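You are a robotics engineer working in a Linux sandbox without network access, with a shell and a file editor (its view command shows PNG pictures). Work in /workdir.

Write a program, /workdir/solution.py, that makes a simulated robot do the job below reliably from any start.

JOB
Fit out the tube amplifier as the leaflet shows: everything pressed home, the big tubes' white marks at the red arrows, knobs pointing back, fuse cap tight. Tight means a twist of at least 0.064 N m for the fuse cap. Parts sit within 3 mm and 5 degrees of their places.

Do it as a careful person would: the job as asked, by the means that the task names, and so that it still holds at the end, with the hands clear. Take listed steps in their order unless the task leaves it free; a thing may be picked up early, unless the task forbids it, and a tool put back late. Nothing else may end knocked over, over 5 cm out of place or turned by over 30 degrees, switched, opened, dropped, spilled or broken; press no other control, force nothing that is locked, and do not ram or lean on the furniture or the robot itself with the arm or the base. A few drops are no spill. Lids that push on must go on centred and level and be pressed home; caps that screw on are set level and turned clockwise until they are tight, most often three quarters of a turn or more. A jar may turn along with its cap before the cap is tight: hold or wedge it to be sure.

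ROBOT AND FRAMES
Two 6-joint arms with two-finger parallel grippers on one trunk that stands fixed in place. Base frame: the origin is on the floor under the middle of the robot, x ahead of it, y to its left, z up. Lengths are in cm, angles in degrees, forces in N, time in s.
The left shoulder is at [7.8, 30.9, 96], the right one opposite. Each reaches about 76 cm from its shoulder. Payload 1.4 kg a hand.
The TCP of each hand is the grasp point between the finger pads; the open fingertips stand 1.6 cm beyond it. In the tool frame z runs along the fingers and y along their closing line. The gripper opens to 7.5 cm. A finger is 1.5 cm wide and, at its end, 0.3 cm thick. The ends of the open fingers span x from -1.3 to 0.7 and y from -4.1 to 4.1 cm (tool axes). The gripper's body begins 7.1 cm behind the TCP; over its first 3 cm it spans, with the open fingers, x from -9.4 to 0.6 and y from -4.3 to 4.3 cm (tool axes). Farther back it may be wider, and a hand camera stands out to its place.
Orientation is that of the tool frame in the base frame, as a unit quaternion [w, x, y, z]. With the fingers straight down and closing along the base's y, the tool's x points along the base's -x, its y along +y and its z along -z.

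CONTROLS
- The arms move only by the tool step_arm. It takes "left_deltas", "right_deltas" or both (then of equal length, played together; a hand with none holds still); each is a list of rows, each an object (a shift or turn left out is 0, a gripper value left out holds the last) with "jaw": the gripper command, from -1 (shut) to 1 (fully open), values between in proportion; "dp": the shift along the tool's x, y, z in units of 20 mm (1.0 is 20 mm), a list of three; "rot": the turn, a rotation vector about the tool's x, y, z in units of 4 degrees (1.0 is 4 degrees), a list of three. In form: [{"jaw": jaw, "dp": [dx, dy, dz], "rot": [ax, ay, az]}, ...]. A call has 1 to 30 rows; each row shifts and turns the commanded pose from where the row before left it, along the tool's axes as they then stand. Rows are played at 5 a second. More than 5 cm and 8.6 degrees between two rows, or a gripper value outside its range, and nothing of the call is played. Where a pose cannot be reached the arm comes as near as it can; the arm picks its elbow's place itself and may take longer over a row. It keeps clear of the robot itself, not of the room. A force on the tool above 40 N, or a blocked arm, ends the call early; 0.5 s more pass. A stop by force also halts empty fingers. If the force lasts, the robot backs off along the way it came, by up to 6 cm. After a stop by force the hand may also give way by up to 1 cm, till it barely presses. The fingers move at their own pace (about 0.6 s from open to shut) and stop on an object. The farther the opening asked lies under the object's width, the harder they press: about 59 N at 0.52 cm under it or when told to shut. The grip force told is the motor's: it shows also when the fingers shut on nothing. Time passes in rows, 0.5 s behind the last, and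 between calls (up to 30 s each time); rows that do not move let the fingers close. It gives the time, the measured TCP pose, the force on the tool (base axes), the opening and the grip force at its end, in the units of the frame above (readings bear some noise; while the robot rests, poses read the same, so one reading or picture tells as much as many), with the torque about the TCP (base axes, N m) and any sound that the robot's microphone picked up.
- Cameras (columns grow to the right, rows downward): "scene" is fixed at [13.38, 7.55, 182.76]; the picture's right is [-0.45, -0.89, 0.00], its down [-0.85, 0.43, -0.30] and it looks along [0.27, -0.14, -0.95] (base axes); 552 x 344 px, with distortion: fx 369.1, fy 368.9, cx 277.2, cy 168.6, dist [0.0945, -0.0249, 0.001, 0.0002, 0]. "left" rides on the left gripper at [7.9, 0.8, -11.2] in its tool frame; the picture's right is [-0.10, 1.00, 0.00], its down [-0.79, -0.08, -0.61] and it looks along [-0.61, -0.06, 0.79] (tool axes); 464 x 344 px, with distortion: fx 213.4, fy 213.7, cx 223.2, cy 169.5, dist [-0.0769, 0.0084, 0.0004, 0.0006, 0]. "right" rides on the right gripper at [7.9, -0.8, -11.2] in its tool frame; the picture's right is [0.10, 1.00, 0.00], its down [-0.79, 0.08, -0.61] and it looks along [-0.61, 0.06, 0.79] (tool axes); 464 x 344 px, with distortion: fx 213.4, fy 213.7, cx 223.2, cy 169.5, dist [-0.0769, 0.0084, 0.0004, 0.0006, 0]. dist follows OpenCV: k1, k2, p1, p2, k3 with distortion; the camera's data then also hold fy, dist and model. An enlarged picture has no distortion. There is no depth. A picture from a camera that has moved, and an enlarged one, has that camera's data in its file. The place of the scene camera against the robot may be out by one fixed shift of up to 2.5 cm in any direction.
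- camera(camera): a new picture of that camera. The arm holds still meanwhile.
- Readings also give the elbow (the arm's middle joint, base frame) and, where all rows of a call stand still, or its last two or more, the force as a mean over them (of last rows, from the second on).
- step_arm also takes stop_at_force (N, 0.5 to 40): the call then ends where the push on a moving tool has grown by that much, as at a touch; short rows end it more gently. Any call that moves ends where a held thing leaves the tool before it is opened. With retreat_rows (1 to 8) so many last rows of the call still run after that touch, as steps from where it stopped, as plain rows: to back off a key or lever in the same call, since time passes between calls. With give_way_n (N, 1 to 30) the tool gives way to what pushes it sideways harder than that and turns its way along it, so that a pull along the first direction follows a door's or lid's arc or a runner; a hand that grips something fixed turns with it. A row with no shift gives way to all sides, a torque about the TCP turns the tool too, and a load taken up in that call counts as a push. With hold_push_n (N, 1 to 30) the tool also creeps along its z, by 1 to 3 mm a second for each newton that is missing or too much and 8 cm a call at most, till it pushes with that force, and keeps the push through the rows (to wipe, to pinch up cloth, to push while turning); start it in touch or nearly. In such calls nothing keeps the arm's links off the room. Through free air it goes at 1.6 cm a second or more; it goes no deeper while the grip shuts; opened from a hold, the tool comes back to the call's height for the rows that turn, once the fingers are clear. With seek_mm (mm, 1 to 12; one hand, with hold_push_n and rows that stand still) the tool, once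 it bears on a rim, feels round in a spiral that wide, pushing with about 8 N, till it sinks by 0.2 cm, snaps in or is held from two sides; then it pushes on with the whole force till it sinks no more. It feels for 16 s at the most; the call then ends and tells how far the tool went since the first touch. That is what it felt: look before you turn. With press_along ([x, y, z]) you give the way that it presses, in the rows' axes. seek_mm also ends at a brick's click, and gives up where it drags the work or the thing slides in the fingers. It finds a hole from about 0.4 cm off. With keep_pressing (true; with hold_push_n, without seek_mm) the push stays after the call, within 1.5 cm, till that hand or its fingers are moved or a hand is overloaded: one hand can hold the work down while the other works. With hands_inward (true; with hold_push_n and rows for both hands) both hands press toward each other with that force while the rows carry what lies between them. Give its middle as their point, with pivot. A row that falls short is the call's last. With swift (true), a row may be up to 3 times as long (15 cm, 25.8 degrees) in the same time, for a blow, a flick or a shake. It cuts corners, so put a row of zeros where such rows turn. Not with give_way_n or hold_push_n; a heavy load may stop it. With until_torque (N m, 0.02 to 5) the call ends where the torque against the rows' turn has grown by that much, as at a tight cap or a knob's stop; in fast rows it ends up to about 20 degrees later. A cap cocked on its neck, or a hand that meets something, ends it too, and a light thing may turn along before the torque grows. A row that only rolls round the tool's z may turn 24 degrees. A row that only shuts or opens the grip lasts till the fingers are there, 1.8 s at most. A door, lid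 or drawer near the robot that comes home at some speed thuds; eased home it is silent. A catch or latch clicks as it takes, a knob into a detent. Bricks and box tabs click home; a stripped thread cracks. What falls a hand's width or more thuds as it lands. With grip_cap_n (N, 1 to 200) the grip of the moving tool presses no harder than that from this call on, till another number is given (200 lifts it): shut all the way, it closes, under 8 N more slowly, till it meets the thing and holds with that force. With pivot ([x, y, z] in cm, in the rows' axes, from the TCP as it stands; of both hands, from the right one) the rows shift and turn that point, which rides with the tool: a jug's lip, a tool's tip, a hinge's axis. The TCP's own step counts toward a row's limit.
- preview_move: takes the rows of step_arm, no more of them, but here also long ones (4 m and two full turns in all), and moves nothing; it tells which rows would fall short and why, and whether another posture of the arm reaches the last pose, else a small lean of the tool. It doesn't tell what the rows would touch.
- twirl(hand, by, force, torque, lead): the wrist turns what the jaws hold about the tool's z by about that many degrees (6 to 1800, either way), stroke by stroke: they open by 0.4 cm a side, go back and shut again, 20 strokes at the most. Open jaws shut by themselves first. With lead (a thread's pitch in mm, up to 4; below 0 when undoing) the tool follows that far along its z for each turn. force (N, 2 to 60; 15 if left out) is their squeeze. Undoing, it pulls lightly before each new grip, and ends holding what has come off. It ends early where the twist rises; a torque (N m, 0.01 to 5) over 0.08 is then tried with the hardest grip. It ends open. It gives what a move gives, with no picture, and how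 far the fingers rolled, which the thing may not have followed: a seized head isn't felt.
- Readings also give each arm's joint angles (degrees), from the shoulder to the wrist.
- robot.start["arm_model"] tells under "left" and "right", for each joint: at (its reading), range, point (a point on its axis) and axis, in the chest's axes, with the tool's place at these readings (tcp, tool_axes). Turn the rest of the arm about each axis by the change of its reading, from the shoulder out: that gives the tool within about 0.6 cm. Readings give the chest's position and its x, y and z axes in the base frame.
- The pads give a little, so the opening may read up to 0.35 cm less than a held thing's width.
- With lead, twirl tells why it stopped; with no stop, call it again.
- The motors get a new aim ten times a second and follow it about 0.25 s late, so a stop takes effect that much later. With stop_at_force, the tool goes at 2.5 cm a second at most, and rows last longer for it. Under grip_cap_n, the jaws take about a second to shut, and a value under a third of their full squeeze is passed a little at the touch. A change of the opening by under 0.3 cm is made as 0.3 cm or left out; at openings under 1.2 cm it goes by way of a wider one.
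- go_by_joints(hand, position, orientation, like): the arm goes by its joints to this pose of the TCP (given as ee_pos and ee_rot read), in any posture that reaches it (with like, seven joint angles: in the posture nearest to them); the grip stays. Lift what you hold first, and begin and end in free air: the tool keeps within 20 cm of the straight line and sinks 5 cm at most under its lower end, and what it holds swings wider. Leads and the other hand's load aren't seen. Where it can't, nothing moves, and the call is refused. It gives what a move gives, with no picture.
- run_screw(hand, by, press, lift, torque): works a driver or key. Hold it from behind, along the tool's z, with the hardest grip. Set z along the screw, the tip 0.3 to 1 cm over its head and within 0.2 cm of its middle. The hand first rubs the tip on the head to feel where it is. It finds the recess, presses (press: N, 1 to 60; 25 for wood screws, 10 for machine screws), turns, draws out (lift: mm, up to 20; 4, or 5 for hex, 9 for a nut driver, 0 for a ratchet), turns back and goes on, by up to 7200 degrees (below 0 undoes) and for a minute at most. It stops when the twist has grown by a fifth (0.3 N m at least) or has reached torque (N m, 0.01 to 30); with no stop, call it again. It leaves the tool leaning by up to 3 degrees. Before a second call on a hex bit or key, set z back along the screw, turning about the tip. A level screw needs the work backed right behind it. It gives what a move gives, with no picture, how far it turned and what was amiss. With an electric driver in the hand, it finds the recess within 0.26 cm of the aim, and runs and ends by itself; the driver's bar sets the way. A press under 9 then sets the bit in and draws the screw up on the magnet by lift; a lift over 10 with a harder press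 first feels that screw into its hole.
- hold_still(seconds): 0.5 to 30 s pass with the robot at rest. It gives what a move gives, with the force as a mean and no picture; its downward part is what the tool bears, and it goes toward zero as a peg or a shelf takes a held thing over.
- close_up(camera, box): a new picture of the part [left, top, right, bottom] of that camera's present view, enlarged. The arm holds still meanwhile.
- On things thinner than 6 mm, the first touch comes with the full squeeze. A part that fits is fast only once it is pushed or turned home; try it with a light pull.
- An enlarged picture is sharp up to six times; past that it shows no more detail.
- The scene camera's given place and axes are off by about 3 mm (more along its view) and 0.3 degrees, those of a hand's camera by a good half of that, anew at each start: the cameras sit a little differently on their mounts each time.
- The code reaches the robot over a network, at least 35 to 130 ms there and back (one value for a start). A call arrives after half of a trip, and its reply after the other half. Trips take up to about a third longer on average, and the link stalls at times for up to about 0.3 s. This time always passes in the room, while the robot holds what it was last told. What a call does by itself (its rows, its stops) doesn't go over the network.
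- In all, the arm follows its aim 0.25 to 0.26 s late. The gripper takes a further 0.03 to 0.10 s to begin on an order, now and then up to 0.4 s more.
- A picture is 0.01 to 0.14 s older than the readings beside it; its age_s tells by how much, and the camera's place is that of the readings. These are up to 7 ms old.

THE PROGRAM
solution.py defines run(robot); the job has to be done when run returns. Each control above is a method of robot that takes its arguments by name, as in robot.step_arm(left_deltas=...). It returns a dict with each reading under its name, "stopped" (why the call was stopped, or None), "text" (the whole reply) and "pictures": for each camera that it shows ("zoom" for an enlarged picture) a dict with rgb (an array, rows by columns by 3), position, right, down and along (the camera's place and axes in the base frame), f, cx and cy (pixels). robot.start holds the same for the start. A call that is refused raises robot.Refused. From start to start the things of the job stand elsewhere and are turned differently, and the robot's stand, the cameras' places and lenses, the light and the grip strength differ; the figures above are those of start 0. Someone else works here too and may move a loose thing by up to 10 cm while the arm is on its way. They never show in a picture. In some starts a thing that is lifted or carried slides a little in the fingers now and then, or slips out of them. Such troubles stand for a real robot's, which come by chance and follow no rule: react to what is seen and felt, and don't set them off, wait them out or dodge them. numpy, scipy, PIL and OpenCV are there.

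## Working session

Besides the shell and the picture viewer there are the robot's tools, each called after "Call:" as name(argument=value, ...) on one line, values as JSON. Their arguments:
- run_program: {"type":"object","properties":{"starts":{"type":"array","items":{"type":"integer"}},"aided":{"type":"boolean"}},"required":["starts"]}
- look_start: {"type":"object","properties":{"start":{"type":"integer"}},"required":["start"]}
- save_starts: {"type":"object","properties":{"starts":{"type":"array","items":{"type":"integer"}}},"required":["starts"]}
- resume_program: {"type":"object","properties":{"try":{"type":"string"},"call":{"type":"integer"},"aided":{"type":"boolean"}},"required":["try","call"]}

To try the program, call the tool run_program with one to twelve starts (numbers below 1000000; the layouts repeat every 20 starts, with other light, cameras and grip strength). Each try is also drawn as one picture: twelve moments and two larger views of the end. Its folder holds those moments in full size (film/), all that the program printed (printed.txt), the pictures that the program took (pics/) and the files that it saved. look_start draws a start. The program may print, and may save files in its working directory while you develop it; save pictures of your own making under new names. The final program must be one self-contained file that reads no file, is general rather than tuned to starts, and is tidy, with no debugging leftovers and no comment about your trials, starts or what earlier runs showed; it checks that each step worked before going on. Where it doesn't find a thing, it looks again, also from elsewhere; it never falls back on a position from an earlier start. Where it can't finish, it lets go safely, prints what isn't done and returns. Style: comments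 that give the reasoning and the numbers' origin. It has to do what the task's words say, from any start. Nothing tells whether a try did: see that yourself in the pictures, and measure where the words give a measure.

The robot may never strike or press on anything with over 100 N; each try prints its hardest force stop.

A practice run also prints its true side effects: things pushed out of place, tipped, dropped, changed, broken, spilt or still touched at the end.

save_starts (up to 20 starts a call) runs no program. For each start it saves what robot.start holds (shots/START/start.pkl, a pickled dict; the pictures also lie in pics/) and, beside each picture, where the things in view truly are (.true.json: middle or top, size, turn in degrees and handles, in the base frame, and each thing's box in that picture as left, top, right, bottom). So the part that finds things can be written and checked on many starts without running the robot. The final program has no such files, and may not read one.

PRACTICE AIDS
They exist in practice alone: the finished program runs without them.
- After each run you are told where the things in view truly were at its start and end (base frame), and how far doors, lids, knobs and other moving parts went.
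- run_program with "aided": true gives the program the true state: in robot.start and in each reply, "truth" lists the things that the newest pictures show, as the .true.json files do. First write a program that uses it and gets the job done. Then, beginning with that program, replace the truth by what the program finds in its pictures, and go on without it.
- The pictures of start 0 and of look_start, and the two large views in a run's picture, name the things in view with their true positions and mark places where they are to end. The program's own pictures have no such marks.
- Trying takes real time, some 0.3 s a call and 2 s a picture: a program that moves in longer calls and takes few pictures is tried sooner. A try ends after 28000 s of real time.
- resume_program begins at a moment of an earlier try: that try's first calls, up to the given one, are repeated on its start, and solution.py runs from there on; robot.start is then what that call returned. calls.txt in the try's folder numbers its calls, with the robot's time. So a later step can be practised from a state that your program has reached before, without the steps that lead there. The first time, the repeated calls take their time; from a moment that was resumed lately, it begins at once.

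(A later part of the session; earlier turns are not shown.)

```bash
cd /workdir && cat src/a_geom.py src/b_edges.py src/c_kit.py
```

```text
from contextlib import suppress
from dataclasses import dataclass
from functools import lru_cache

import cv2
import numpy as np
from scipy.spatial.transform import Rotation

UP = np.array([0.0, 0.0, 1.0])


# ------------------------------------------------------------------ poses
# A pose is a 4x4 matrix; lengths are in cm, angles in radians unless a name or comment says degrees.

def turn(vector):
    return cv2.Rodrigues(np.asarray(vector, float))[0]


def turn_z(degrees):
    return turn([0.0, 0.0, np.radians(degrees)])


def turn_vector(matrix):
    return Rotation.from_matrix(matrix).as_rotvec()


def pose(rotation=None, position=(0.0, 0.0, 0.0)):
    T = np.eye(4)
    if rotation is not None:
        T[:3, :3] = rotation
    T[:3, 3] = position
    return T


def inverse(T):
    return pose(T[:3, :3].T, -T[:3, :3].T @ T[:3, 3])


def apply(T, points):
    return np.asarray(points, float) @ T[:3, :3].T + T[:3, 3]


def moved(T, step):
    """T shifted by step[:3] and turned about its own origin by step[3:], both in the outer frame's axes."""
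    return pose(turn(step[3:]) @ T[:3, :3], T[:3, 3] + step[:3])


def gap(T, U):
    """The step that takes U to T."""
    return np.r_[T[:3, 3] - U[:3, 3], turn_vector(T[:3, :3] @ U[:3, :3].T)]


def spreads(across, up, lean, twist):
    """A pose's covariance from its spreads: cm sideways and upward, degrees of lean and of turn."""
    return np.diag(np.r_[across, across, up, np.radians([lean, lean, twist])] ** 2)


def unit(v):
    return v / np.maximum(np.linalg.norm(v, axis=-1, keepdims=True), 1e-12)


def yaw_of(T):
    """Where a pose's x points, in degrees round the vertical."""
    return np.degrees(np.arctan2(T[1, 0], T[0, 0]))


def wrap(degrees):
    return (degrees + 180.0) % 360.0 - 180.0


# ------------------------------------------------------------------ pictures and edge fitting

class Shot:
    """One picture with its lens. Where the camera stood is kept apart, since that is what gets fitted."""

    def __init__(self, picture):
        self.rgb = np.ascontiguousarray(picture["rgb"]).astype(np.float32)
        self.f = np.array([picture["f"], picture.get("fy", picture["f"])], float)
        self.centre = np.array([picture["cx"], picture["cy"]], float)
        self.dist = np.asarray(picture.get("dist", np.zeros(5)), float)
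        axes = np.array([picture["right"], picture["down"], picture["along"]], float).T
        self.told = pose(Rotation.from_matrix(axes).as_matrix(), picture["position"])
        self.size = np.array(self.rgb.shape[1::-1])

    def pixels(self, seen):
        """Pixels of points given in the camera's frame."""
        xy = seen[..., :2] / np.maximum(seen[..., 2:], 0.5)
        if self.dist.any():
            k1, k2, p1, p2, k3 = self.dist
            x, y = xy[..., 0], xy[..., 1]
            r2 = np.minimum(x * x + y * y, 2.5)      # the lens polynomial folds back outside the picture
            k = 1 + r2 * (k1 + r2 * (k2 + r2 * k3))
            xy = np.stack([x * k + 2 * p1 * x * y + p2 * (r2 + 2 * x * x),
                           y * k + 2 * p2 * x * y + p1 * (r2 + 2 * y * y)], -1)
        return xy * self.f + self.centre

    def holds(self, pixels, margin=3):
        return ((pixels >= margin) & (pixels <= self.size - 1 - margin)).all(-1)

    def sample(self, pixels):
        grid = pixels.reshape(len(pixels), -1, 2).astype(np.float32)
        values = cv2.remap(self.rgb, grid, None, cv2.INTER_LINEAR, borderMode=cv2.BORDER_REPLICATE)
        return values.reshape(pixels.shape[:-1] + (3,))


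# What an edge looks like from its left to its right, going along it: any step in colour, a dark
# line, a step to the darker or the lighter, or a step away from the mat's blue.
STEP, DARK_LINE, DARKER, LIGHTER, LESS_BLUE = range(5)


class Edges:
    """Sample points on edges: place, direction, look, width (for lines), weight and the side they face."""

    def __init__(self, points=(), along=(), look=STEP, width=0.0, weight=1.0, facing=(0, 0, 0)):
        self.points = np.reshape(points, (-1, 3)).astype(float)
        count = len(self.points)
        self.along = np.broadcast_to(np.reshape(along, (-1, 3)), (count, 3))
        self.facing = np.broadcast_to(np.reshape(facing, (-1, 3)), (count, 3))
        self.look, self.width, self.weight = (np.broadcast_to(v, count) for v in (look, width, weight))

    def fields(self):
        return self.points, self.along, self.look, self.width, self.weight, self.facing

    def __getitem__(self, keep):
        return Edges(*(field[keep] for field in self.fields()))

    def __len__(self):
        return len(self.points)

    def placed(self, T):
        R = T[:3, :3]
        return Edges(apply(T, self.points), self.along @ R.T, self.look, self.width, self.weight, self.facing @ R.T)


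def joined(pieces):
    return Edges(*(np.concatenate(field) for field in zip(*(piece.fields() for piece in pieces))))


def line(a, b, pitch=0.5, **style):
    a, b = np.asarray(a, float), np.asarray(b, float)
    count = max(1, round(np.linalg.norm(b - a) / pitch))
    return Edges(a + np.outer((np.arange(count) + 0.5) / count, b - a), unit(b - a), **style)


def circle(centre, radius, count=16, side=0, **style):
    """A level circle, anticlockwise from above. side=1: seen only on the near side, as at a cylinder's foot."""
    angle = (np.arange(count) + 0.5) * 2 * np.pi / count
    out = np.stack([np.cos(angle), np.sin(angle), 0 * angle], 1)
    return Edges(np.asarray(centre, float) + radius * out, np.cross(UP, out), facing=side * out, **style)


def edge_response(shot, at, normal, look, width, reach):
    """How well each place within reach (pixels) across an edge fits that edge's look."""
    pad = 6
    across = np.arange(-reach - pad, reach + pad + 1, dtype=np.float32)
    tangent = normal[:, ::-1] * [1, -1]
    grid = (at[:, None, None] + across[:, None, None] * normal[:, None, None]
            + np.array([-1.5, 0, 1.5])[:, None] * tangent[:, None, None])
    colour = shot.sample(grid).mean(2)
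    level = colour.mean(2)
    scale = 25 + cv2.blur(level, (5, 1))       # contrast is taken against the local brightness, for sun and shade

    def filtered(values, kernel):
        return cv2.filter2D(values, -1, np.float32([kernel]))

    slope = filtered(colour, [-0.25, -0.75, 0, 0.75, 0.25]) / scale[..., None]
    response = np.select([look[:, None] == kind for kind in (DARKER, LIGHTER, LESS_BLUE)],
                         [-slope.mean(2), slope.mean(2), slope[..., 0] - slope[..., 2]], np.linalg.norm(slope, axis=2) / 1.7)
    lines = look == DARK_LINE
    sigmas = np.clip(np.round(width * 0.45), 1, 3)
    for sigma in np.unique(sigmas[lines]):
        rows = lines & (sigmas == sigma)
        x = np.arange(-pad, pad + 1) / sigma
        kernel = (x * x - 1) * np.exp(-x * x / 2)
        kernel -= kernel.mean()
        response[rows] = filtered(level[rows], 3 * kernel / np.abs(kernel).sum()) / scale[rows]
    return response[:, pad:-pad]


def edge_candidates(response, count=3, floor=0.035):
    """Offsets (sub-pixel) and strengths of the strongest peaks in each row."""
    before, here, after = response[:, :-2], response[:, 1:-1], response[:, 2:]
    peak = np.where((here >= before) & (here > after) & (here > floor), here, 0)
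    best = np.argsort(-peak, axis=1)[:, :count]
    a, b, c, strength = (np.take_along_axis(v, best, 1) for v in (before, here, after, peak))
    offset = best + 1 - response.shape[1] // 2 + 0.5 * (a - c) / np.minimum(a - 2 * b + c, -1e-6)
    strength = np.where(strength > 0.3 * strength[:, :1], strength, 0)
    return np.where(strength > 0, offset, 1e4), strength


def project_edges(shot, edges):
    """For edges in the camera's frame: pixels, the normals to their right, and line widths in pixels."""
    at = shot.pixels(edges.points)
    tangent = unit(shot.pixels(edges.points + 0.01 * edges.along) - at)
    return at, tangent[:, ::-1] * [-1, 1], edges.width * shot.f[0] / np.maximum(edges.points[:, 2], 1)


@dataclass
class Fit:
    x: np.ndarray               # the parameters
    information: np.ndarray     # the inverse of their covariance
    share: float                # the share of the samples that lie on an edge
    hits: int                   # and their number

    def beats(self, other):
        """Whether this fit is clearly the better. The share alone would favour poses that hide much of the model."""
        return self.share > other.share + 0.04 and self.hits > other.hits


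def fit_edges(shots, model, x, prior_x, prior_information, reaches=(8, 4, 3)):
    """Fits parameters x so that model(x), edges in the camera's frame, lies on the pictures' edges.

    model(x, chosen) returns the edges and a token for the samples that are in view; with that token passed
    back it returns the same samples, which keeps the differences for the Jacobian consistent.
    Each sample keeps a few candidate edges and follows the nearest, under a Tukey weight.
    """
    x = np.array(x, float)
    information, share, hits = prior_information, 0.0, 0
    for reach in reaches:
        edges, chosen = model(x, None)
        nudged = [model(x + 1e-4 * e, chosen)[0].points for e in np.eye(len(x))]
        rows = []
        for shot in shots:
            at, normal, width = project_edges(shot, edges)
            keep = shot.holds(at) & (edges.points[:, 2] > 3)
            if keep.any():
                at, normal = at[keep], normal[keep]
                slope = np.stack([((shot.pixels(p[keep]) - at) * normal).sum(1) / 1e-4 for p in nudged], 1)
                found = edge_candidates(edge_response(shot, at, normal, edges.look[keep], width[keep], reach + 1))
                rows.append((slope, *found, edges.weight[keep]))
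        if not rows:
            return Fit(x, prior_information, 0.0, 0)
        slope, offset, strength, weight = (np.concatenate(v) for v in zip(*rows))
        step = np.zeros(len(x))
        for limit in np.geomspace(reach + 1, max(1.2, reach / 3), 8):
            miss = offset - (slope @ step)[:, None]
            nearest = np.argmin(np.abs(miss), 1)[:, None]
            miss, power = (np.take_along_axis(v, nearest, 1)[:, 0] for v in (miss, strength))
            # One sample is good to about 0.6 px, allowing for errors that neighbours share.
            w = weight * np.minimum(power / 0.12, 1) * np.clip(1 - (miss / limit) ** 2, 0, 1) ** 2 / 0.6 ** 2
            information = prior_information + slope.T @ (w[:, None] * slope)
            step += np.linalg.solve(information, slope.T @ (w * miss) + prior_information @ (prior_x - x - step))
        x += step
        agree = np.abs(miss) < 1.0
        share, hits = float(np.average(agree, weights=weight)), int(agree.sum())
    return Fit(x, information, share, hits)


def search_edges(shot, model, x, covariance, reach, tries=3):
    """Rough parameters for fit_edges where the guess x may be off by up to reach pixels.

    Every sample's response across its edge is tabled once; clouds of parameters drawn from the covariance
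    are scored against that table and narrowed round their best members. Gives one guess for each try.
    """
    edges, chosen = model(x, None)
    at, normal, width = project_edges(shot, edges)
    keep = shot.holds(at) & (edges.points[:, 2] > 3)
    if keep.sum() < 8:
        return [x]
    at, normal = at[keep], normal[keep]
    slope = np.stack([((shot.pixels(model(x + 1e-4 * e, chosen)[0].points[keep]) - at) * normal).sum(1) / 1e-4
                      for e in np.eye(len(x))], 1).astype(np.float32)
    response = np.clip(edge_response(shot, at, normal, edges.look[keep], width[keep], reach), 0, 0.2)
    response = (response * edges.weight[keep, None]).astype(np.float32)
    tables = []
    for blur in (7, 5, 5, 3, 3, 1):
        table = cv2.blur(cv2.dilate(response, np.ones((1, blur))), (blur + 2, 1))
        table -= 0.7 * cv2.blur(table, (31, 1))       # busy surroundings must not count as a match
        table[:, [0, -1]] = 0
        tables.append(table)
    random = np.random.default_rng(0)
    precision, guesses = np.linalg.inv(covariance), []
    for _ in range(tries):
        cloud = random.multivariate_normal(np.zeros(len(x)), covariance, 6000)
        for table in tables:
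            column = np.clip(cloud.astype(np.float32) @ slope.T + reach + 0.5, 0, 2 * reach).astype(int)
            score = table[np.arange(len(at)), column].mean(1) - 2e-4 * ((cloud @ precision) * cloud).sum(1)
            best = cloud[np.argsort(-score)[:40]]
            scatter = random.multivariate_normal(np.zeros(len(x)), 0.3 * np.cov(best.T) + 1e-3 * covariance, 2000)
            cloud = np.vstack([best, best[random.integers(0, 20, 2000)] + scatter])
        guesses.append(x + best[0])
    return guesses


def locate_edges(shots, model, x, covariance, reach):
    """Searches in the first picture, fits every guess to all pictures and keeps the one that agrees best."""
    precision = np.linalg.inv(covariance)
    fits = []
    for guess in search_edges(shots[0], model, x, covariance, reach):
        rough = fit_edges(shots[:1], model, guess, x, precision, (6, 4))
        fits.append(fit_edges(shots, model, rough.x, x, precision, (5, 3)))
    return max(fits, key=lambda fit: fit.hits)


# ------------------------------------------------------------------ the kit
# The kit's own shape, measured by fitting it to many hand-camera views. Its frame has the origin in the middle
# of the chassis top, x toward the back (the transformers), y to the left, z up. Where the kit stands, and
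# where its parts are, is found anew in the pictures.

MAT_Z = -5.06
MAT = (-16.1, 10.1, -34.1, 34.1)                       # x from, to, y from, to
CHASSIS = (-10.0, 10.0, -17.0, 17.0, MAT_Z, -0.06)     # the same, then z from, to; the print lies 0.06 above the top
TRANSFORMERS = [(4.4, 9.8, 6.7, 15.3, 0.0, 6.6), (4.4, 9.4, -3.5, 3.5, 0.0, 5.4)]
STANDS = {"output": (-15.0, -10.0, 20.0, 32.5, MAT_Z, -3.4), "rectifier": (-7.5, -2.5, 27.5, 32.5, MAT_Z, -3.4),
          "fuse": (-6.0, -3.0, 20.0, 23.0, MAT_Z, -3.76), "driver": (-0.3, 3.3, -33.8, -19.5, MAT_Z, -3.81)}
LEAFLET = (12.0, 30.0, -18.0, 18.0, MAT_Z, 8.0)        # its foot; higher up it leans away
RECTIFIER_SOCKET, OUTPUT_SOCKETS = (0.0, 13.0), [(0.0, 0.0), (0.0, 6.5)]
DRIVER_SOCKETS = [(6.0, -12.5), (0.0, -6.5), (0.0, -12.5)]
FUSE_HOLDER = (-6.6, 13.0)
SHAFTS = [(-6.6, 4.5), (-6.6, -1.0), (-6.6, -6.5), (-6.6, -12.0)]
OCTAL_TOP, NOVAL_TOP, HOLDER_TOP, SHAFT_TOP = 1.5, 0.84, 2.13, 1.42
BOXES = [CHASSIS, *TRANSFORMERS, *STANDS.values()]
# Upright cylinders as x, y, radius, z from, to.
FIXED_POSTS = ([(*xy, 1.7, 0.0, OCTAL_TOP) for xy in [RECTIFIER_SOCKET] + OUTPUT_SOCKETS]
               + [(*xy, 1.1, 0.0, NOVAL_TOP) for xy in DRIVER_SOCKETS] + [(*FUSE_HOLDER, 0.85, 0.0, 1.3),
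                                                                           (*FUSE_HOLDER, 0.55, 0.0, HOLDER_TOP)]
               + [(*xy, 0.35, 0.0, SHAFT_TOP) for xy in SHAFTS])


def within(points, box, margin):
    return ((points[..., :2] > np.array(box[0:4:2]) - margin) & (points[..., :2] < np.array(box[1:4:2]) + margin)).all(-1)


def outline(x0, x1, y0, y1, z, pitch, **style):
    """The sides of a level rectangle, anticlockwise from above: right, back, left, front."""
    corners = [(x0, y0, z), (x1, y0, z), (x1, y1, z), (x0, y1, z)]
    return [line(corners[i], corners[(i + 1) % 4], pitch, **style) for i in range(4)]


def kit_edges():
    """Every edge of the bare kit that shows well in any light."""
    pieces = [line((-4.1, -16, 0), (-4.1, 16, 0), look=DARK_LINE, width=0.1)]     # the printed red line
    angle = np.radians(np.linspace(-135, 135, 11))                                # the scale round each shaft
    spokes = np.stack([np.cos(angle), np.sin(angle), 0 * angle], 1)
    pieces += [Edges(np.array([*xy, 0]) + 1.55 * spokes, spokes, DARK_LINE, 0.07, 1.5) for xy in SHAFTS]
    for x, y in [RECTIFIER_SOCKET] + OUTPUT_SOCKETS:
        arrow = [(x - 1.73, y, 0), (x - 2.63, y + 0.41, 0), (x - 2.63, y - 0.41, 0)]
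        pieces += [line(arrow[i], arrow[(i + 1) % 3], 0.42, look=LIGHTER) for i in range(3)]
        pieces += [circle((x, y, OCTAL_TOP - 0.03), 0.992, 12), circle((x, y, OCTAL_TOP + 0.02), 1.718, 16, weight=0.5)]
    pieces += [circle((*xy, NOVAL_TOP), 0.625, 10, look=LIGHTER) for xy in DRIVER_SOCKETS]
    pieces += [circle((*FUSE_HOLDER, HOLDER_TOP), 0.28, 8, look=LIGHTER, weight=0.5),
               circle((*FUSE_HOLDER, 0.04), 0.86, 12, side=1, look=LIGHTER)]
    right, back, left, front = outline(*CHASSIS[:4], -0.095, 0.6, look=DARKER)
    back.look, back.weight = np.full(len(back), STEP), back.weight * 0.3          # against table or leaflet
    pieces += [right, back, left, front]
    pieces += outline(*MAT, MAT_Z, 0.8, look=LESS_BLUE)
    for stand in STANDS.values():
        pieces += outline(*stand[:4], stand[5], 0.65)
    return joined(pieces)


KIT_EDGES = kit_edges()


def hidden(eye, points, posts):
    """Which points are out of sight from the eye, behind the kit's boxes or behind upright posts."""
    ray = points - eye
    ray = np.where(np.abs(ray) < 1e-9, 1e-9, ray)
    end = 1 - 0.25 / np.linalg.norm(ray, axis=1)       # a point is not hidden by the surface that it lies on
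    covered = np.zeros(len(points), bool)
    for box in BOXES:
        a, b = (np.array(box[0::2]) + 0.05 - eye) / ray, (np.array(box[1::2]) - 0.05 - eye) / ray
        enter, leave = np.minimum(a, b).max(1), np.maximum(a, b).min(1)
        covered |= (enter < leave) & (enter < end) & (leave > 0)
    flat = (ray[:, :2] ** 2).sum(1)
    for x, y, radius, z0, z1 in FIXED_POSTS + posts:
        to = np.array([x, y]) - eye[:2]
        middle = ray[:, :2] @ to / flat
        half2 = middle ** 2 - (to @ to - radius ** 2) / flat
        half = np.sqrt(np.maximum(half2, 0))
        a, b = (z0 - eye[2]) / ray[:, 2], (z1 - 0.03 - eye[2]) / ray[:, 2]
        enter, leave = np.maximum(middle - half, np.minimum(a, b)), np.minimum(middle + half, np.maximum(a, b))
        covered |= (half2 > 0) & (enter < leave) & (enter < end) & (leave > 0)
    return covered


def kit_model(camera, posts, covered=None, slip=(0.0, 0.0, 0.0), landmarks=()):
    """The model for fit_edges that moves the camera (six parameters, kit's frame) and the mat under the chassis (three).

    landmarks are further edges that are known to be in sight.
    """
    def model(x, chosen):
        T = moved(camera, x[:6])
        if chosen is None:
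            eye, points = T[:3, 3], KIT_EDGES.points
            seen = apply(inverse(T), points)
            keep = (seen[:, 2] > 3) & (((eye - points) * KIT_EDGES.facing).sum(1) >= 0)
            keep &= ~hidden(eye, points, posts)
            chosen = joined([KIT_EDGES[keep if covered is None else keep & ~covered(seen)], *landmarks])
        dx, dy, angle = x[6:] + slip
        edges, on_mat = chosen.placed(inverse(T)), chosen.points[:, 2] < -1
        edges.points[on_mat] = apply(inverse(T) @ pose(turn(angle * UP), (dx, dy, 0)), chosen.points[on_mat])
        return edges, chosen
    return model


def kit_colours(shot):
    """For each pixel, from 0 to 1: how much it looks like the blue mat, and like the pale top of the chassis."""
    red, green, blue = np.moveaxis(cv2.blur(shot.rgb, (2, 2)) + 8, -1, 0)
    mat = np.clip((blue / red - 1.1) * 3, 0, 1)
    return np.float32(np.dstack([mat, np.clip(np.minimum(blue, green) / 60 - 0.8, 0, 1) * (blue > 0.55 * red) * (1 - mat)]))


def kit_plan(points):
    """How much each of the two colours speaks for the kit at these places on it, or in a border 4 cm wide round it."""
    top = within(points, CHASSIS, 0)
    return np.float32(np.stack([np.where(within(points, MAT, 0), 1.0 - 2 * top, -1.0 * within(points, MAT, 4)), 0.5 * top], -1))


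def colours_at(shot, colours, seen):
    return cv2.remap(colours, np.float32(shot.pixels(seen)), None, cv2.INTER_LINEAR) * (seen[..., 2:] > 3)


def find_kit(shot, sway, covered=None):
    """Where a camera stands in the kit's frame, or None; its told axes may be off by sway degrees.

    The picture is laid flat at about table height, and the kit's plan is tried on it at every place and turn. The
    best match, else the best reversed one, is then shifted and tilted in space until the colours agree best.
    Fitting the edges last gives the true height, from the kit's known size, and tells right from wrong.
    """
    colours, height = kit_colours(shot), 77.0       # a table's usual height, and half of the chassis
    xs, ys, span = np.arange(0.0, 120), np.arange(-75.0, 75), np.arange(-42.0, 43)
    flat = colours_at(shot, colours, apply(inverse(shot.told), np.stack(np.broadcast_arrays(xs[:, None], ys, height), -1)))
    plan = np.stack(np.broadcast_arrays(span[:, None], span, 0.0), -1)
    matches = []
    for yaw in range(-180, 180, 4):
        wanted = kit_plan(plan @ turn_z(yaw))
        score = sum(cv2.filter2D(flat[..., i], -1, wanted[..., i], borderType=cv2.BORDER_CONSTANT) for i in (0, 1))
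        i, j = np.unravel_index(score.argmax(), score.shape)
        matches.append((score[i, j], yaw, xs[i], ys[j]))
    best = max(matches)
    for _, yaw, x, y in (best, max(match for match in matches if abs(wrap(match[1] - best[1])) > 150)):
        camera = match_colours(shot, colours, inverse(pose(turn_z(yaw), (x, y, height - MAT_Z / 2))) @ shot.told, sway)

        def model(x, chosen):
            return kit_model(moved(np.eye(4), x) @ camera, [], covered)(np.zeros(9), chosen)

        sight = unit(camera[:3, 3])
        covariance = np.diag(np.r_[1.0, 1.0, 1.0, np.radians([sway / 2, sway / 2, 2])] ** 2)
        covariance[:3, :3] += (np.linalg.norm(camera[:3, 3]) / 30) ** 2 * np.outer(sight, sight)
        fit = locate_edges([shot], model, np.zeros(6), covariance, 30)
        if fit.share > 0.55 and fit.hits > 200:      # chance alone makes up to 0.4 of the edges agree
            return moved(np.eye(4), fit.x) @ camera
    return None


def match_colours(shot, colours, camera, sway):
    """Moves the camera round the kit until the picture's colours fit the plan: a cloud of tries that narrows."""
    points = np.stack(np.meshgrid(np.arange(-20.0, 14, 1.5), np.arange(-37.5, 38, 1.5), [MAT_Z]), -1).reshape(-1, 3)
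    points[within(points, CHASSIS, 0), 2] = 0
    points = points[~hidden(camera[:3, 3], points, [])]
    wanted, random = kit_plan(points), np.random.default_rng(0)
    sight = unit(camera[:3, 3])
    covariance = np.diag(np.r_[2.5, 2.5, 1.0, np.radians([sway, sway, 2 + sway])] ** 2)
    covariance[:3, :3] += (np.linalg.norm(camera[:3, 3]) / 15) ** 2 * np.outer(sight, sight)
    precision, cloud = np.linalg.inv(covariance), random.multivariate_normal(np.zeros(6), covariance, 600)
    for _ in range(8):
        seen = np.stack([apply(inverse(moved(np.eye(4), x) @ camera), points) for x in cloud])
        score = (colours_at(shot, colours, seen) * wanted).sum((1, 2)) - ((cloud @ precision) * cloud).sum(1)
        best = cloud[np.argsort(-score)[:40]]
        cloud = random.multivariate_normal(best.mean(0), 1.5 * np.cov(best.T), 300)
    return moved(np.eye(4), best.mean(0)) @ camera
```

```bash
cd /workdir && cat src/d_arm.py
```

```text
# ------------------------------------------------------------------ the arm

FULL_OPENING = 7.5
# One finger in the tool frame, as x, thickness outward from its inner face, z (measured in side views).
FINGER = np.array([(0.7, 0, 1.6), (-0.4, 0, 1.6), (0.7, 0.35, 1.6), (-0.4, 0.35, 1.6), (0.7, 0, -6.0), (0.7, 3.2, -6.0),
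                   (-6.5, 0, -3.8), (-6.5, 2.6, -3.8), (-9.3, 0, -6.0), (-9.3, 3.2, -6.0)])
# Per joint, from the shoulder out: how far friction leaves it behind its command (measured on slow moves).
FRICTION = np.radians([0.2, 0.8, 0.3, 0.15, 0.25, 0.2])
SHAKE = np.radians([0.3, 0.9, 0.45, 0.45, 0.45, 0.4])            # a swing of one row that just stirs each joint
STIFFNESS = np.array([80.0, 80.0, 80.0, 10.0, 10.0, 10.0])       # N m a radian, from torque against lag in a push
MIDDLE, CORNERS = [116, 40, 348, 212], [[0, 0, 232, 172], [232, 0, 464, 172]]       # twofold enlargements clear of the gripper


class Trouble(Exception):
    """A step didn't go as meant; the job looks again and carries on from what it then finds."""


def hand_rotation(yaw, tilt):
    """Closing line level; yaw (degrees) is where the hand faces, tilt how far the fingers rise toward there."""
    return turn_z(yaw) @ turn([0, -np.radians(tilt), 0]) @ np.diag([-1.0, 1.0, -1.0])


class Chain:
    """The arm's six joints, from robot.start["arm_model"]."""

    def __init__(self, model, chest):
        self.joints = [i for i, (low, high) in enumerate(model["range"]) if high > low]
        self.rest = np.radians(model["at"])[self.joints]
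        self.limits = np.radians(model["range"])[self.joints]
        self.points = apply(chest, model["point"])[self.joints]
        self.axes = unit(np.array(model["axis"])[self.joints] @ chest[:3, :3].T)
        self.tool = chest @ pose(Rotation.from_matrix(np.array(model["tool_axes"]).T).as_matrix(), model["tcp"])

    def walk(self, q):
        """The tool's pose, and each joint's point and axis."""
        T, points, axes = np.eye(4), np.empty((6, 3)), np.empty((6, 3))
        for i in range(6):
            points[i], axes[i] = apply(T, self.points[i]), T[:3, :3] @ self.axes[i]
            R = turn(self.axes[i] * (q[i] - self.rest[i]))
            T = T @ pose(R, self.points[i] - R @ self.points[i])
        return T @ self.tool, points, axes

    def pose(self, q):
        return self.walk(q)[0]

    def jacobian(self, q):
        T, points, axes = self.walk(q)
        return np.vstack([np.cross(axes, T[:3, 3] - points).T, axes.T])

    def solve(self, T, q):
        """Joint angles near q that reach T, or None."""
        scale = np.array([1, 1, 1, 20, 20, 20.0])
        for _ in range(40):
            miss = gap(T, self.pose(q)) * scale
            if np.linalg.norm(miss) < 1e-3:
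                return q
            J = self.jacobian(q) * scale[:, None]
            step = np.linalg.solve(J.T @ J + 0.05 * np.eye(6), J.T @ miss)
            q = np.clip(q + step * min(1, 0.35 / np.abs(step).max()), *self.limits.T)
        return None

    def room(self, q):
        """Degrees left to the nearest joint limit."""
        return np.degrees(np.minimum(q - self.limits[:, 0], self.limits[:, 1] - q).min())

    def leverage(self, q):
        """Gravity's lever on each joint, about 1 for a level forearm; the masses are rough guesses."""
        T, points, axes = self.walk(q)
        hand = 0.6 * points[5] + 0.4 * T[:3, 3]
        masses = np.array([hand, 0.25 * points[2] + 0.35 * points[3] + 0.4 * hand, 0.45 * points[3] + 0.55 * hand] + [hand] * 3)
        return (axes * np.cross(masses - points, -UP)).sum(1) / 30


class Calibration:
    """A Kalman filter from the motors' angles to where hand and camera truly are against the kit.

    The links stand off their motors by a fixed angle, a sag under gravity and the gears' play; what these do
    not explain is slack, which is forgotten as the joint travels. Every look at the kit updates all of it, and
    also how far the mat has slipped under the chassis (x, y and turn), as the presses make the chassis creep.
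    """
    OFFSET, SAG, PLAY, SLACK, KIT, MOUNT, SLIP = (slice(6 * i, 6 * i + 6) for i in range(7))
    SLACK_SIZE = np.radians([0.15, 0.12, 0.12, 0.12, 0.1, 0.1])

    def __init__(self, chain, mount):
        self.chain, self.mount = chain, mount
        self.kit = np.eye(4)        # until the kit is placed, poses are in the base frame
        self.x = np.zeros(39)
        self.x[self.SAG] = np.radians([0, 0.4, 0.8, 0.8, 0, 0])
        self.x[self.PLAY] = np.radians([0.15, 0, 0, 0, 0.08, 0.07])
        self.P = np.diag(np.r_[np.radians([1.0, 2.2, 2.2, 2.2, 1.5, 1.5]), np.radians([0.01, 0.8, 1.0, 1.0, 1.0, 0.1]),
                               np.radians([0.07, 0.05, 0.07, 0.04, 0.04, 0.03]), self.SLACK_SIZE,
                               np.zeros(6), 0.15, 0.15, 0.15, np.radians([0.2] * 3), 0.02, 0.02, np.radians(0.02)] ** 2)

    def place(self, kit, across, up, twist):
        """Takes the kit to stand level at this pose, with spreads of cm sideways and upward and of degrees of turn."""
        self.kit = pose(turn_z(yaw_of(kit)), kit[:3, 3])
        self.P[self.KIT, self.KIT] = spreads(across, up, 0.03, twist)

    def play(self):
        return self.x[self.PLAY]

    def links(self, q, way, x):
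        return q + x[self.OFFSET] + x[self.SAG] * self.chain.leverage(q) - x[self.PLAY] * way + x[self.SLACK]

    def tool(self, q, way, x=None):
        x = self.x if x is None else x
        return inverse(moved(self.kit, x[self.KIT])) @ self.chain.pose(self.links(q, way, x))

    def camera_mount(self, x=None):
        return moved(self.mount, (self.x if x is None else x)[self.MOUNT])

    def camera(self, q, way, x=None):
        return self.tool(q, way, x) @ self.camera_mount(x)

    def motors(self, tool, way, q):
        """Motor angles near q that put the tool at this pose in the kit's frame, or None."""
        links = self.chain.solve(moved(self.kit, self.x[self.KIT]) @ tool, q)
        if links is None:
            return None
        q = links
        for _ in range(3):
            q = q + links - self.links(q, way, self.x)
        return q

    def travelled(self, angles):
        keep = np.ones_like(self.x)
        keep[self.SLACK] = np.exp(-np.abs(angles) / 0.25 - 0.05)
        self.x *= keep
        self.P *= np.outer(keep, keep)
        self.P[self.SLACK, self.SLACK] += np.diag((1 - keep[self.SLACK] ** 2) * self.SLACK_SIZE ** 2)

    def nudged(self):
        """Allows for the chassis having crept by some tenths of a millimetre, while the mat stayed."""
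        creep = np.zeros((len(self.x), 3))
        creep[self.KIT][:2, :2], creep[self.KIT][5, 2], creep[self.SLIP] = self.kit[:2, :2], 1, -np.eye(3)
        self.P += creep @ np.diag([0.04, 0.03, np.radians(0.05)]) ** 2 @ creep.T

    def expect(self, q, way):
        """The camera's expected pose; how that and the slip depend on the state, and their covariance."""
        camera, units = self.camera(q, way), np.eye(len(self.x))
        H = np.stack([gap(self.camera(q, way, self.x + 1e-5 * e), camera) / 1e-5 for e in units], 1)
        H = np.vstack([H, units[self.SLIP]])
        return camera, H, H @ self.P @ H.T

    def learn(self, H, step, information):
        """Takes in a fit that had this filter's covariance as its prior."""
        S = H @ self.P @ H.T
        gain = self.P @ H.T @ np.linalg.inv(S)
        self.x += gain @ step
        self.P -= gain @ (S - np.linalg.inv(information)) @ gain.T
        self.P = (self.P + self.P.T) / 2


class Arm:
    """One arm with its camera. Poses are the true ones, in the kit's frame, unless they are called commands."""

    def __init__(self, robot, side):
        self.robot, self.side = robot, side
        self.outward = 1 if side == "left" else -1
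        start = robot.start
        chest = pose(np.array(start["chest axes"], float).T, start["chest position"])
        self.chain = Chain(start["arm_model"][side], chest)
        self.q, self.way, self.calibration = self.chain.rest, np.zeros(6), None
        self.random = np.random.default_rng(0)
        self.sounds = ""                # what the microphone has picked up since this was last cleared
        self.holding = 0.0              # the width of what is between the fingers
        self.read(start)
        self.command = self.reading
        view = Shot(start["pictures"][side])
        self.lens, self.size = (view.f, view.centre), view.size
        self.calibration = Calibration(self.chain, inverse(self.reading) @ view.told)

    def read(self, reply):
        self.reply = reply
        w, x, y, z = reply[self.side + "_ee_rot"]
        self.reading = pose(Rotation.from_quat([x, y, z, w]).as_matrix(), reply[self.side + "_ee_pos"])
        self.opening = reply[self.side + "_gripper_width"]
        self.force = np.array(reply[self.side + "_wrist_force"])
        self.moment = np.array(reply[self.side + "_moment"])
        # Angles (to 0.045 degrees) and pose (to 0.02 cm and 0.07 degrees) are rounded apart, so both count.
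        told = np.radians(reply[self.side + "_joint angles"])[self.chain.joints]
        scale = np.radians(0.045) / np.r_[[0.02] * 3, np.radians([0.07] * 3)]
        J = self.chain.jacobian(told) * scale[:, None]
        q = told + np.linalg.solve(J.T @ J + np.eye(6), J.T @ (gap(self.reading, self.chain.pose(told)) * scale))
        self.way = np.clip(self.way + (q - self.q) / np.radians(0.15), -1, 1)
        if self.calibration:
            self.calibration.travelled(q - self.q)
        self.q = q

    def tool(self):
        return self.calibration.tool(self.q, self.way)

    def camera(self):
        return self.calibration.camera(self.q, self.way)

    def facing(self):
        """The hand's yaw, as hand_rotation takes it."""
        x, y = self.tool()[:2, 1]
        return np.degrees(np.arctan2(-x, y))

    def motors(self, tool, way=None, near=None):
        q = self.calibration.motors(tool, self.way if way is None else way, self.q if near is None else near)
        if q is None:
            raise Trouble("a pose is out of reach")
        return q

    # -- moving

    def send(self, commands, opening=None, **options):
        """Plays commanded poses, a row to each; gives why the robot stopped early, or None."""
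        poses, last = [], self.command
        for T in commands:
            step = gap(T, last)
            count = int(max(np.linalg.norm(step[:3]) / 4.9, np.degrees(np.linalg.norm(step[3:])) / 8.5)) + 1
            poses += [moved(last, step * (i + 1) / count) for i in range(count)]
            last = T
        for first in range(0, len(poses), 30):
            rows, last = [], self.command
            for T in poses[first:first + 30]:
                step = inverse(last) @ T
                rows.append({"dp": (step[:3, 3] / 2).tolist(), "rot": (np.degrees(turn_vector(step[:3, :3])) / 4).tolist()})
                last = T
            if opening is not None:
                rows[0]["jaw"] = float(np.clip(2 * opening / FULL_OPENING - 1, -1, 1))
            self.read(self.robot.step_arm(**{self.side + "_deltas": rows}, **options))
            self.command = last
            self.sounds += str(self.reply.get("heard", ""))
            fell_short = any("out of reach" in key for key in self.reply)
            if self.reply["stopped"] or fell_short:
                self.command = self.reading         # the robot has given up the command
            if self.opening < self.holding / 2:
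                self.holding = 0.0
                raise Trouble("the part has slipped out of the fingers")
            if self.reply["stopped"] or fell_short:
                return self.reply["stopped"] or "out of reach"
        return None

    def move(self, commands, opening=None):
        """Plays commands through free air, where any stop means trouble."""
        stopped = self.send(commands, opening)
        if stopped:
            raise Trouble(f"a move was stopped ({stopped})")

    def commanded_angles(self):
        q = self.chain.solve(self.command, self.q)
        return self.q if q is None else q

    def ramp(self, q0, q1, pace):
        """Commands along the joints' straight way, easing in and out; pace is the mean cm to a row."""
        marks = [self.chain.pose(q0 + (q1 - q0) * t) for t in np.linspace(0, 1, 7)]
        steps = np.array([gap(a, b) for a, b in zip(marks, marks[1:])])
        length, angle = np.linalg.norm(steps[:, :3], axis=1).max() * 6, np.linalg.norm(steps[:, 3:], axis=1).max() * 6
        count = int(np.ceil(max(length / pace, np.degrees(angle) / 5.3, 1)))      # peak 1.57 times the mean, under 8.6
        return [self.chain.pose(q0 + (q1 - q0) * (1 - np.cos(np.pi * i / count)) / 2) for i in range(1, count + 1)]

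    def recall(self, way, gain):
        """The robot never tells its command, and that wanders. At rest in free air it lies just the friction ahead
        of joints that last turned these ways; a small difference from that is noise in part, a large one is not."""
        believed = self.commanded_angles()
        difference = self.q + way * FRICTION - believed
        lost = (np.abs(difference) > FRICTION + np.radians(1.2)).any()
        self.command = self.chain.pose(believed + (1 if lost else gain) * difference)

    def travel(self, tools, pace=3.0, opening=None):
        """A free move by the joints' straight way from pose to pose; good to about half a centimetre."""
        commands, command, q = [], self.commanded_angles(), self.q
        for tool in tools:
            before, q = q, self.motors(tool, near=q)
            way = np.clip((q - before) / np.radians(0.5), -1, 1)
            commands += self.ramp(command, q + way * FRICTION, pace)
            command = q + way * FRICTION
        self.move(commands + commands[-1:], opening)
        self.recall(way, 0.4)

    def follow(self, path, count):
        """Commands along path(0...1), easing in and out, with the friction made up for from the first row on."""
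        commands, q = [], self.q
        way, ahead = np.zeros(6), self.commanded_angles() - self.q
        for i in range(1, count + 1):
            before, q = q, self.motors(path((1 - np.cos(np.pi * i / count)) / 2), near=q)
            way = np.clip(way + (q - before) / np.radians(0.15), -1, 1)
            ahead = ahead + np.abs(way) * (np.sign(way) * FRICTION - ahead)
            commands.append(self.chain.pose(q + ahead + self.calibration.play() * np.abs(way) * (np.sign(way) - self.way)))
        return commands + commands[-1:]

    def line(self, tool, pace=1.0, degrees=5.0):
        start = self.tool()
        step = gap(tool, start)
        count = int(max(np.linalg.norm(step[:3]) / pace, np.degrees(np.linalg.norm(step[3:])) / degrees)) + 2
        return self.follow(lambda t: moved(start, step * t), count)

    def glide(self, tool, pace=1.0):
        self.move(self.line(tool, pace))

    def rise(self, height, pace=0.7):
        self.glide(pose(None, height * UP) @ self.tool(), pace)
        self.recall(self.way, 0.3)

    def grip(self, opening, force=None):
        """Opens or shuts the fingers; under a limit to their force they take a second longer."""
        self.holding = 0.0
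        self.send([self.command] * (7 if force else 2), opening, grip_cap_n=force or 200)

    def shake(self, aims, strengths):
        """Commands that swing about these joint angles, one way and the other in turn."""
        signs = self.random.choice([-1, 1], 6)
        return [self.chain.pose(aim + signs * SHAKE * strength * (-1) ** i)
                for i, (aim, strength) in enumerate(zip(aims, strengths))]

    def settle(self, tool, gain=0.6, rows=12):
        """Comes to rest at a pose nearby, to about 0.6 mm: a dying shake works the joints free of their friction."""
        q = self.motors(tool, np.zeros(6))
        self.move(self.shake([q] * (rows + 1), np.r_[np.linspace(1.9, 0.5, rows), 0]))
        self.way = np.zeros(6)
        self.recall(self.way, gain)

    def land(self, tool, point, drop=0.2, beyond=0.5):
        """Sets one of the tool's points down where it is at this pose, to about 1 mm.

        The arm settles just above; then the shoulder alone lowers it, while friction holds the other joints.
        """
        J = self.chain.jacobian(self.q)[:, 1]
        sweep = self.calibration.kit[:3, :3].T @ (J[:3] + np.cross(J[3:], self.reading[:3, :3] @ point))
        q = self.motors(pose(None, drop * sweep / sweep[2]) @ tool, np.zeros(6))
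        down = -np.eye(6)[1] * np.sign(sweep[2]) * (FRICTION[1] + (drop + beyond) / abs(sweep[2]))
        self.move(self.shake([q] * 13 + [q + down * t for t in (0.5, 0.75, 1)], np.r_[np.linspace(1.9, 0.5, 12), np.zeros(4)]))
        self.way = np.eye(6)[1] * np.sign(down)

    def strain(self, force, point):
        """What to add to the joints' commands for the tool to push with a force (kit's axes) at one of its points.

        The joints are springs of unlike strength, so a plain shift of the command would also push sideways.
        """
        force = self.calibration.kit[:3, :3] @ force
        lever = self.reading[:3, :3] @ point
        bend = self.chain.jacobian(self.q).T @ np.r_[force / 100, np.cross(lever, force) / 100] / STIFFNESS
        return bend * min(1, 0.125 / np.abs(bend).max())       # with friction on top, the robot calls 0.17 blocked

    def aim(self, angles, rows=3):
        """Takes the command to these joint angles evenly."""
        start = self.commanded_angles()
        return self.send([self.chain.pose(start + (angles - start) * min(i / rows, 1)) for i in range(1, rows + 2)])

    def relax(self):
        """Takes the load off: the command comes back to where the joints stand."""
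        self.aim(self.q, 4)

    def bear_down(self, forces):
        """Pushes harder than plain rows may, with one force after another until a snap is heard; then takes the load off.

        The robot's command creeps down by an amount that it doesn't tell; about 6 N to a centimetre, by the
        force that is left. The way back is therefore no part of the command as it is known here.
        """
        for force in forces:
            stopped = self.send([self.command] * 8, hold_push_n=force, press_along=(-self.tool()[2, :3]).tolist())
            if stopped or "snap" in self.sounds:
                break
        self.relax()
        for _ in range(5):
            if abs(self.force[2]) < 2.5:
                break
            known = self.command
            self.send([pose(None, np.clip(self.force[2] / 7, -1, 2) * UP) @ known] * 3)
            self.command = known

    # -- looking

    def covered(self, seen):
        """Which points, in the camera's frame, lie behind the gripper in the picture."""
        xy = seen[:, :2] / np.maximum(seen[:, 2:], 0.5)
        covered = xy[:, 1] > 0.3                      # the gripper's body
        for side in (-1, 1):
            corners = apply(inverse(self.calibration.camera_mount()), (FINGER + [0, self.opening / 2, 0]) * [1, side, 1])
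            hull = cv2.convexHull(np.float32(corners[:, :2] / corners[:, 2:]), clockwise=False)[:, 0]
            along = unit(np.roll(hull, -1, 0) - hull)
            offset = xy[:, None] - hull
            covered |= (along[:, 0] * offset[..., 1] - along[:, 1] * offset[..., 0] > -0.02).all(1)
        return covered

    def picture(self, box=None):
        if box is None:
            return Shot(self.robot.camera(camera=self.side)["pictures"][self.side])
        return Shot(self.robot.close_up(camera=self.side, box=[int(round(v)) for v in box])["pictures"]["zoom"])

    def close_up(self, points, least=78):
        """An enlarged picture that holds these points; 78 px of the view is the sixfold limit of sharpness."""
        seen = apply(inverse(self.camera()), points)
        pixels = seen[:, :2] / np.maximum(seen[:, 2:], 1) * self.lens[0] + self.lens[1]
        low, high = pixels.min(0), pixels.max(0)
        half = self.size * min(1, max(((high - low + 8) / self.size).max(), least / self.size[0])) / 2
        middle = np.clip((low + high) / 2, half, self.size - half)
        return self.picture([*(middle - half), *(middle + half)])

    def mirrored(self, place, yaw, tilt):
        """A pose that is given for the left hand, for this one."""
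        return pose(hand_rotation(yaw * self.outward, tilt), np.multiply(place, (1, self.outward, 1)))

    def find_kit(self):
        """Finds the kit with the hand's own camera, from about the height that the hands start at."""
        for place, yaw in (((36, 28, 104), -25), ((41, 17, 104), -10), ((30, 17, 102), -15), ((34, 42, 101), -35)):
            self.travel([self.mirrored(place, yaw, 30)], opening=FULL_OPENING)
            shot = self.picture()
            found = find_kit(shot, 3, self.covered)
            if found is not None:
                self.calibration.place(self.camera() @ inverse(found), 2.0, 2.0, 3)
                camera, H, covariance = self.calibration.expect(self.q, self.way)
                guess, model = np.r_[gap(found, camera), 0, 0, 0], kit_model(camera, [], self.covered)
                fit = fit_edges([shot, self.picture(MIDDLE)], model, guess, np.zeros(9), np.linalg.inv(covariance), (5, 3))
                return self.calibration.learn(H, fit.x, fit.information)
        raise Trouble("the amplifier isn't to be seen")

    def locate(self, shots, posts, landmarks):
        """Finds the camera against the kit in these pictures, and learns from it. False if the kit wasn't found."""
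        camera, H, covariance = self.calibration.expect(self.q, self.way)
        model = kit_model(camera, posts, self.covered, self.calibration.x[Calibration.SLIP], landmarks)
        precision, zero = np.linalg.inv(covariance), np.zeros(9)
        unsure = np.sqrt(covariance.diagonal()[3:6].max()) > np.radians(0.7)
        fit = None
        if not unsure:
            rough = fit_edges(shots[:1], model, zero, zero, precision, (6, 4))
            fit = fit_edges(shots, model, rough.x, zero, precision, (5, 3))
        if unsure or fit.share < 0.7:
            wide = locate_edges(shots, model, zero, covariance * (1 if unsure else 9), 45)
            wide = fit_edges(shots, model, wide.x, zero, precision, (3,))
            fit = wide if unsure or wide.share > fit.share else fit
        if fit.hits < 25 or fit.share < (0.5 if fit.hits > 60 else 0.8):
            return False
        self.calibration.learn(H, fit.x, fit.information)
        return True
```

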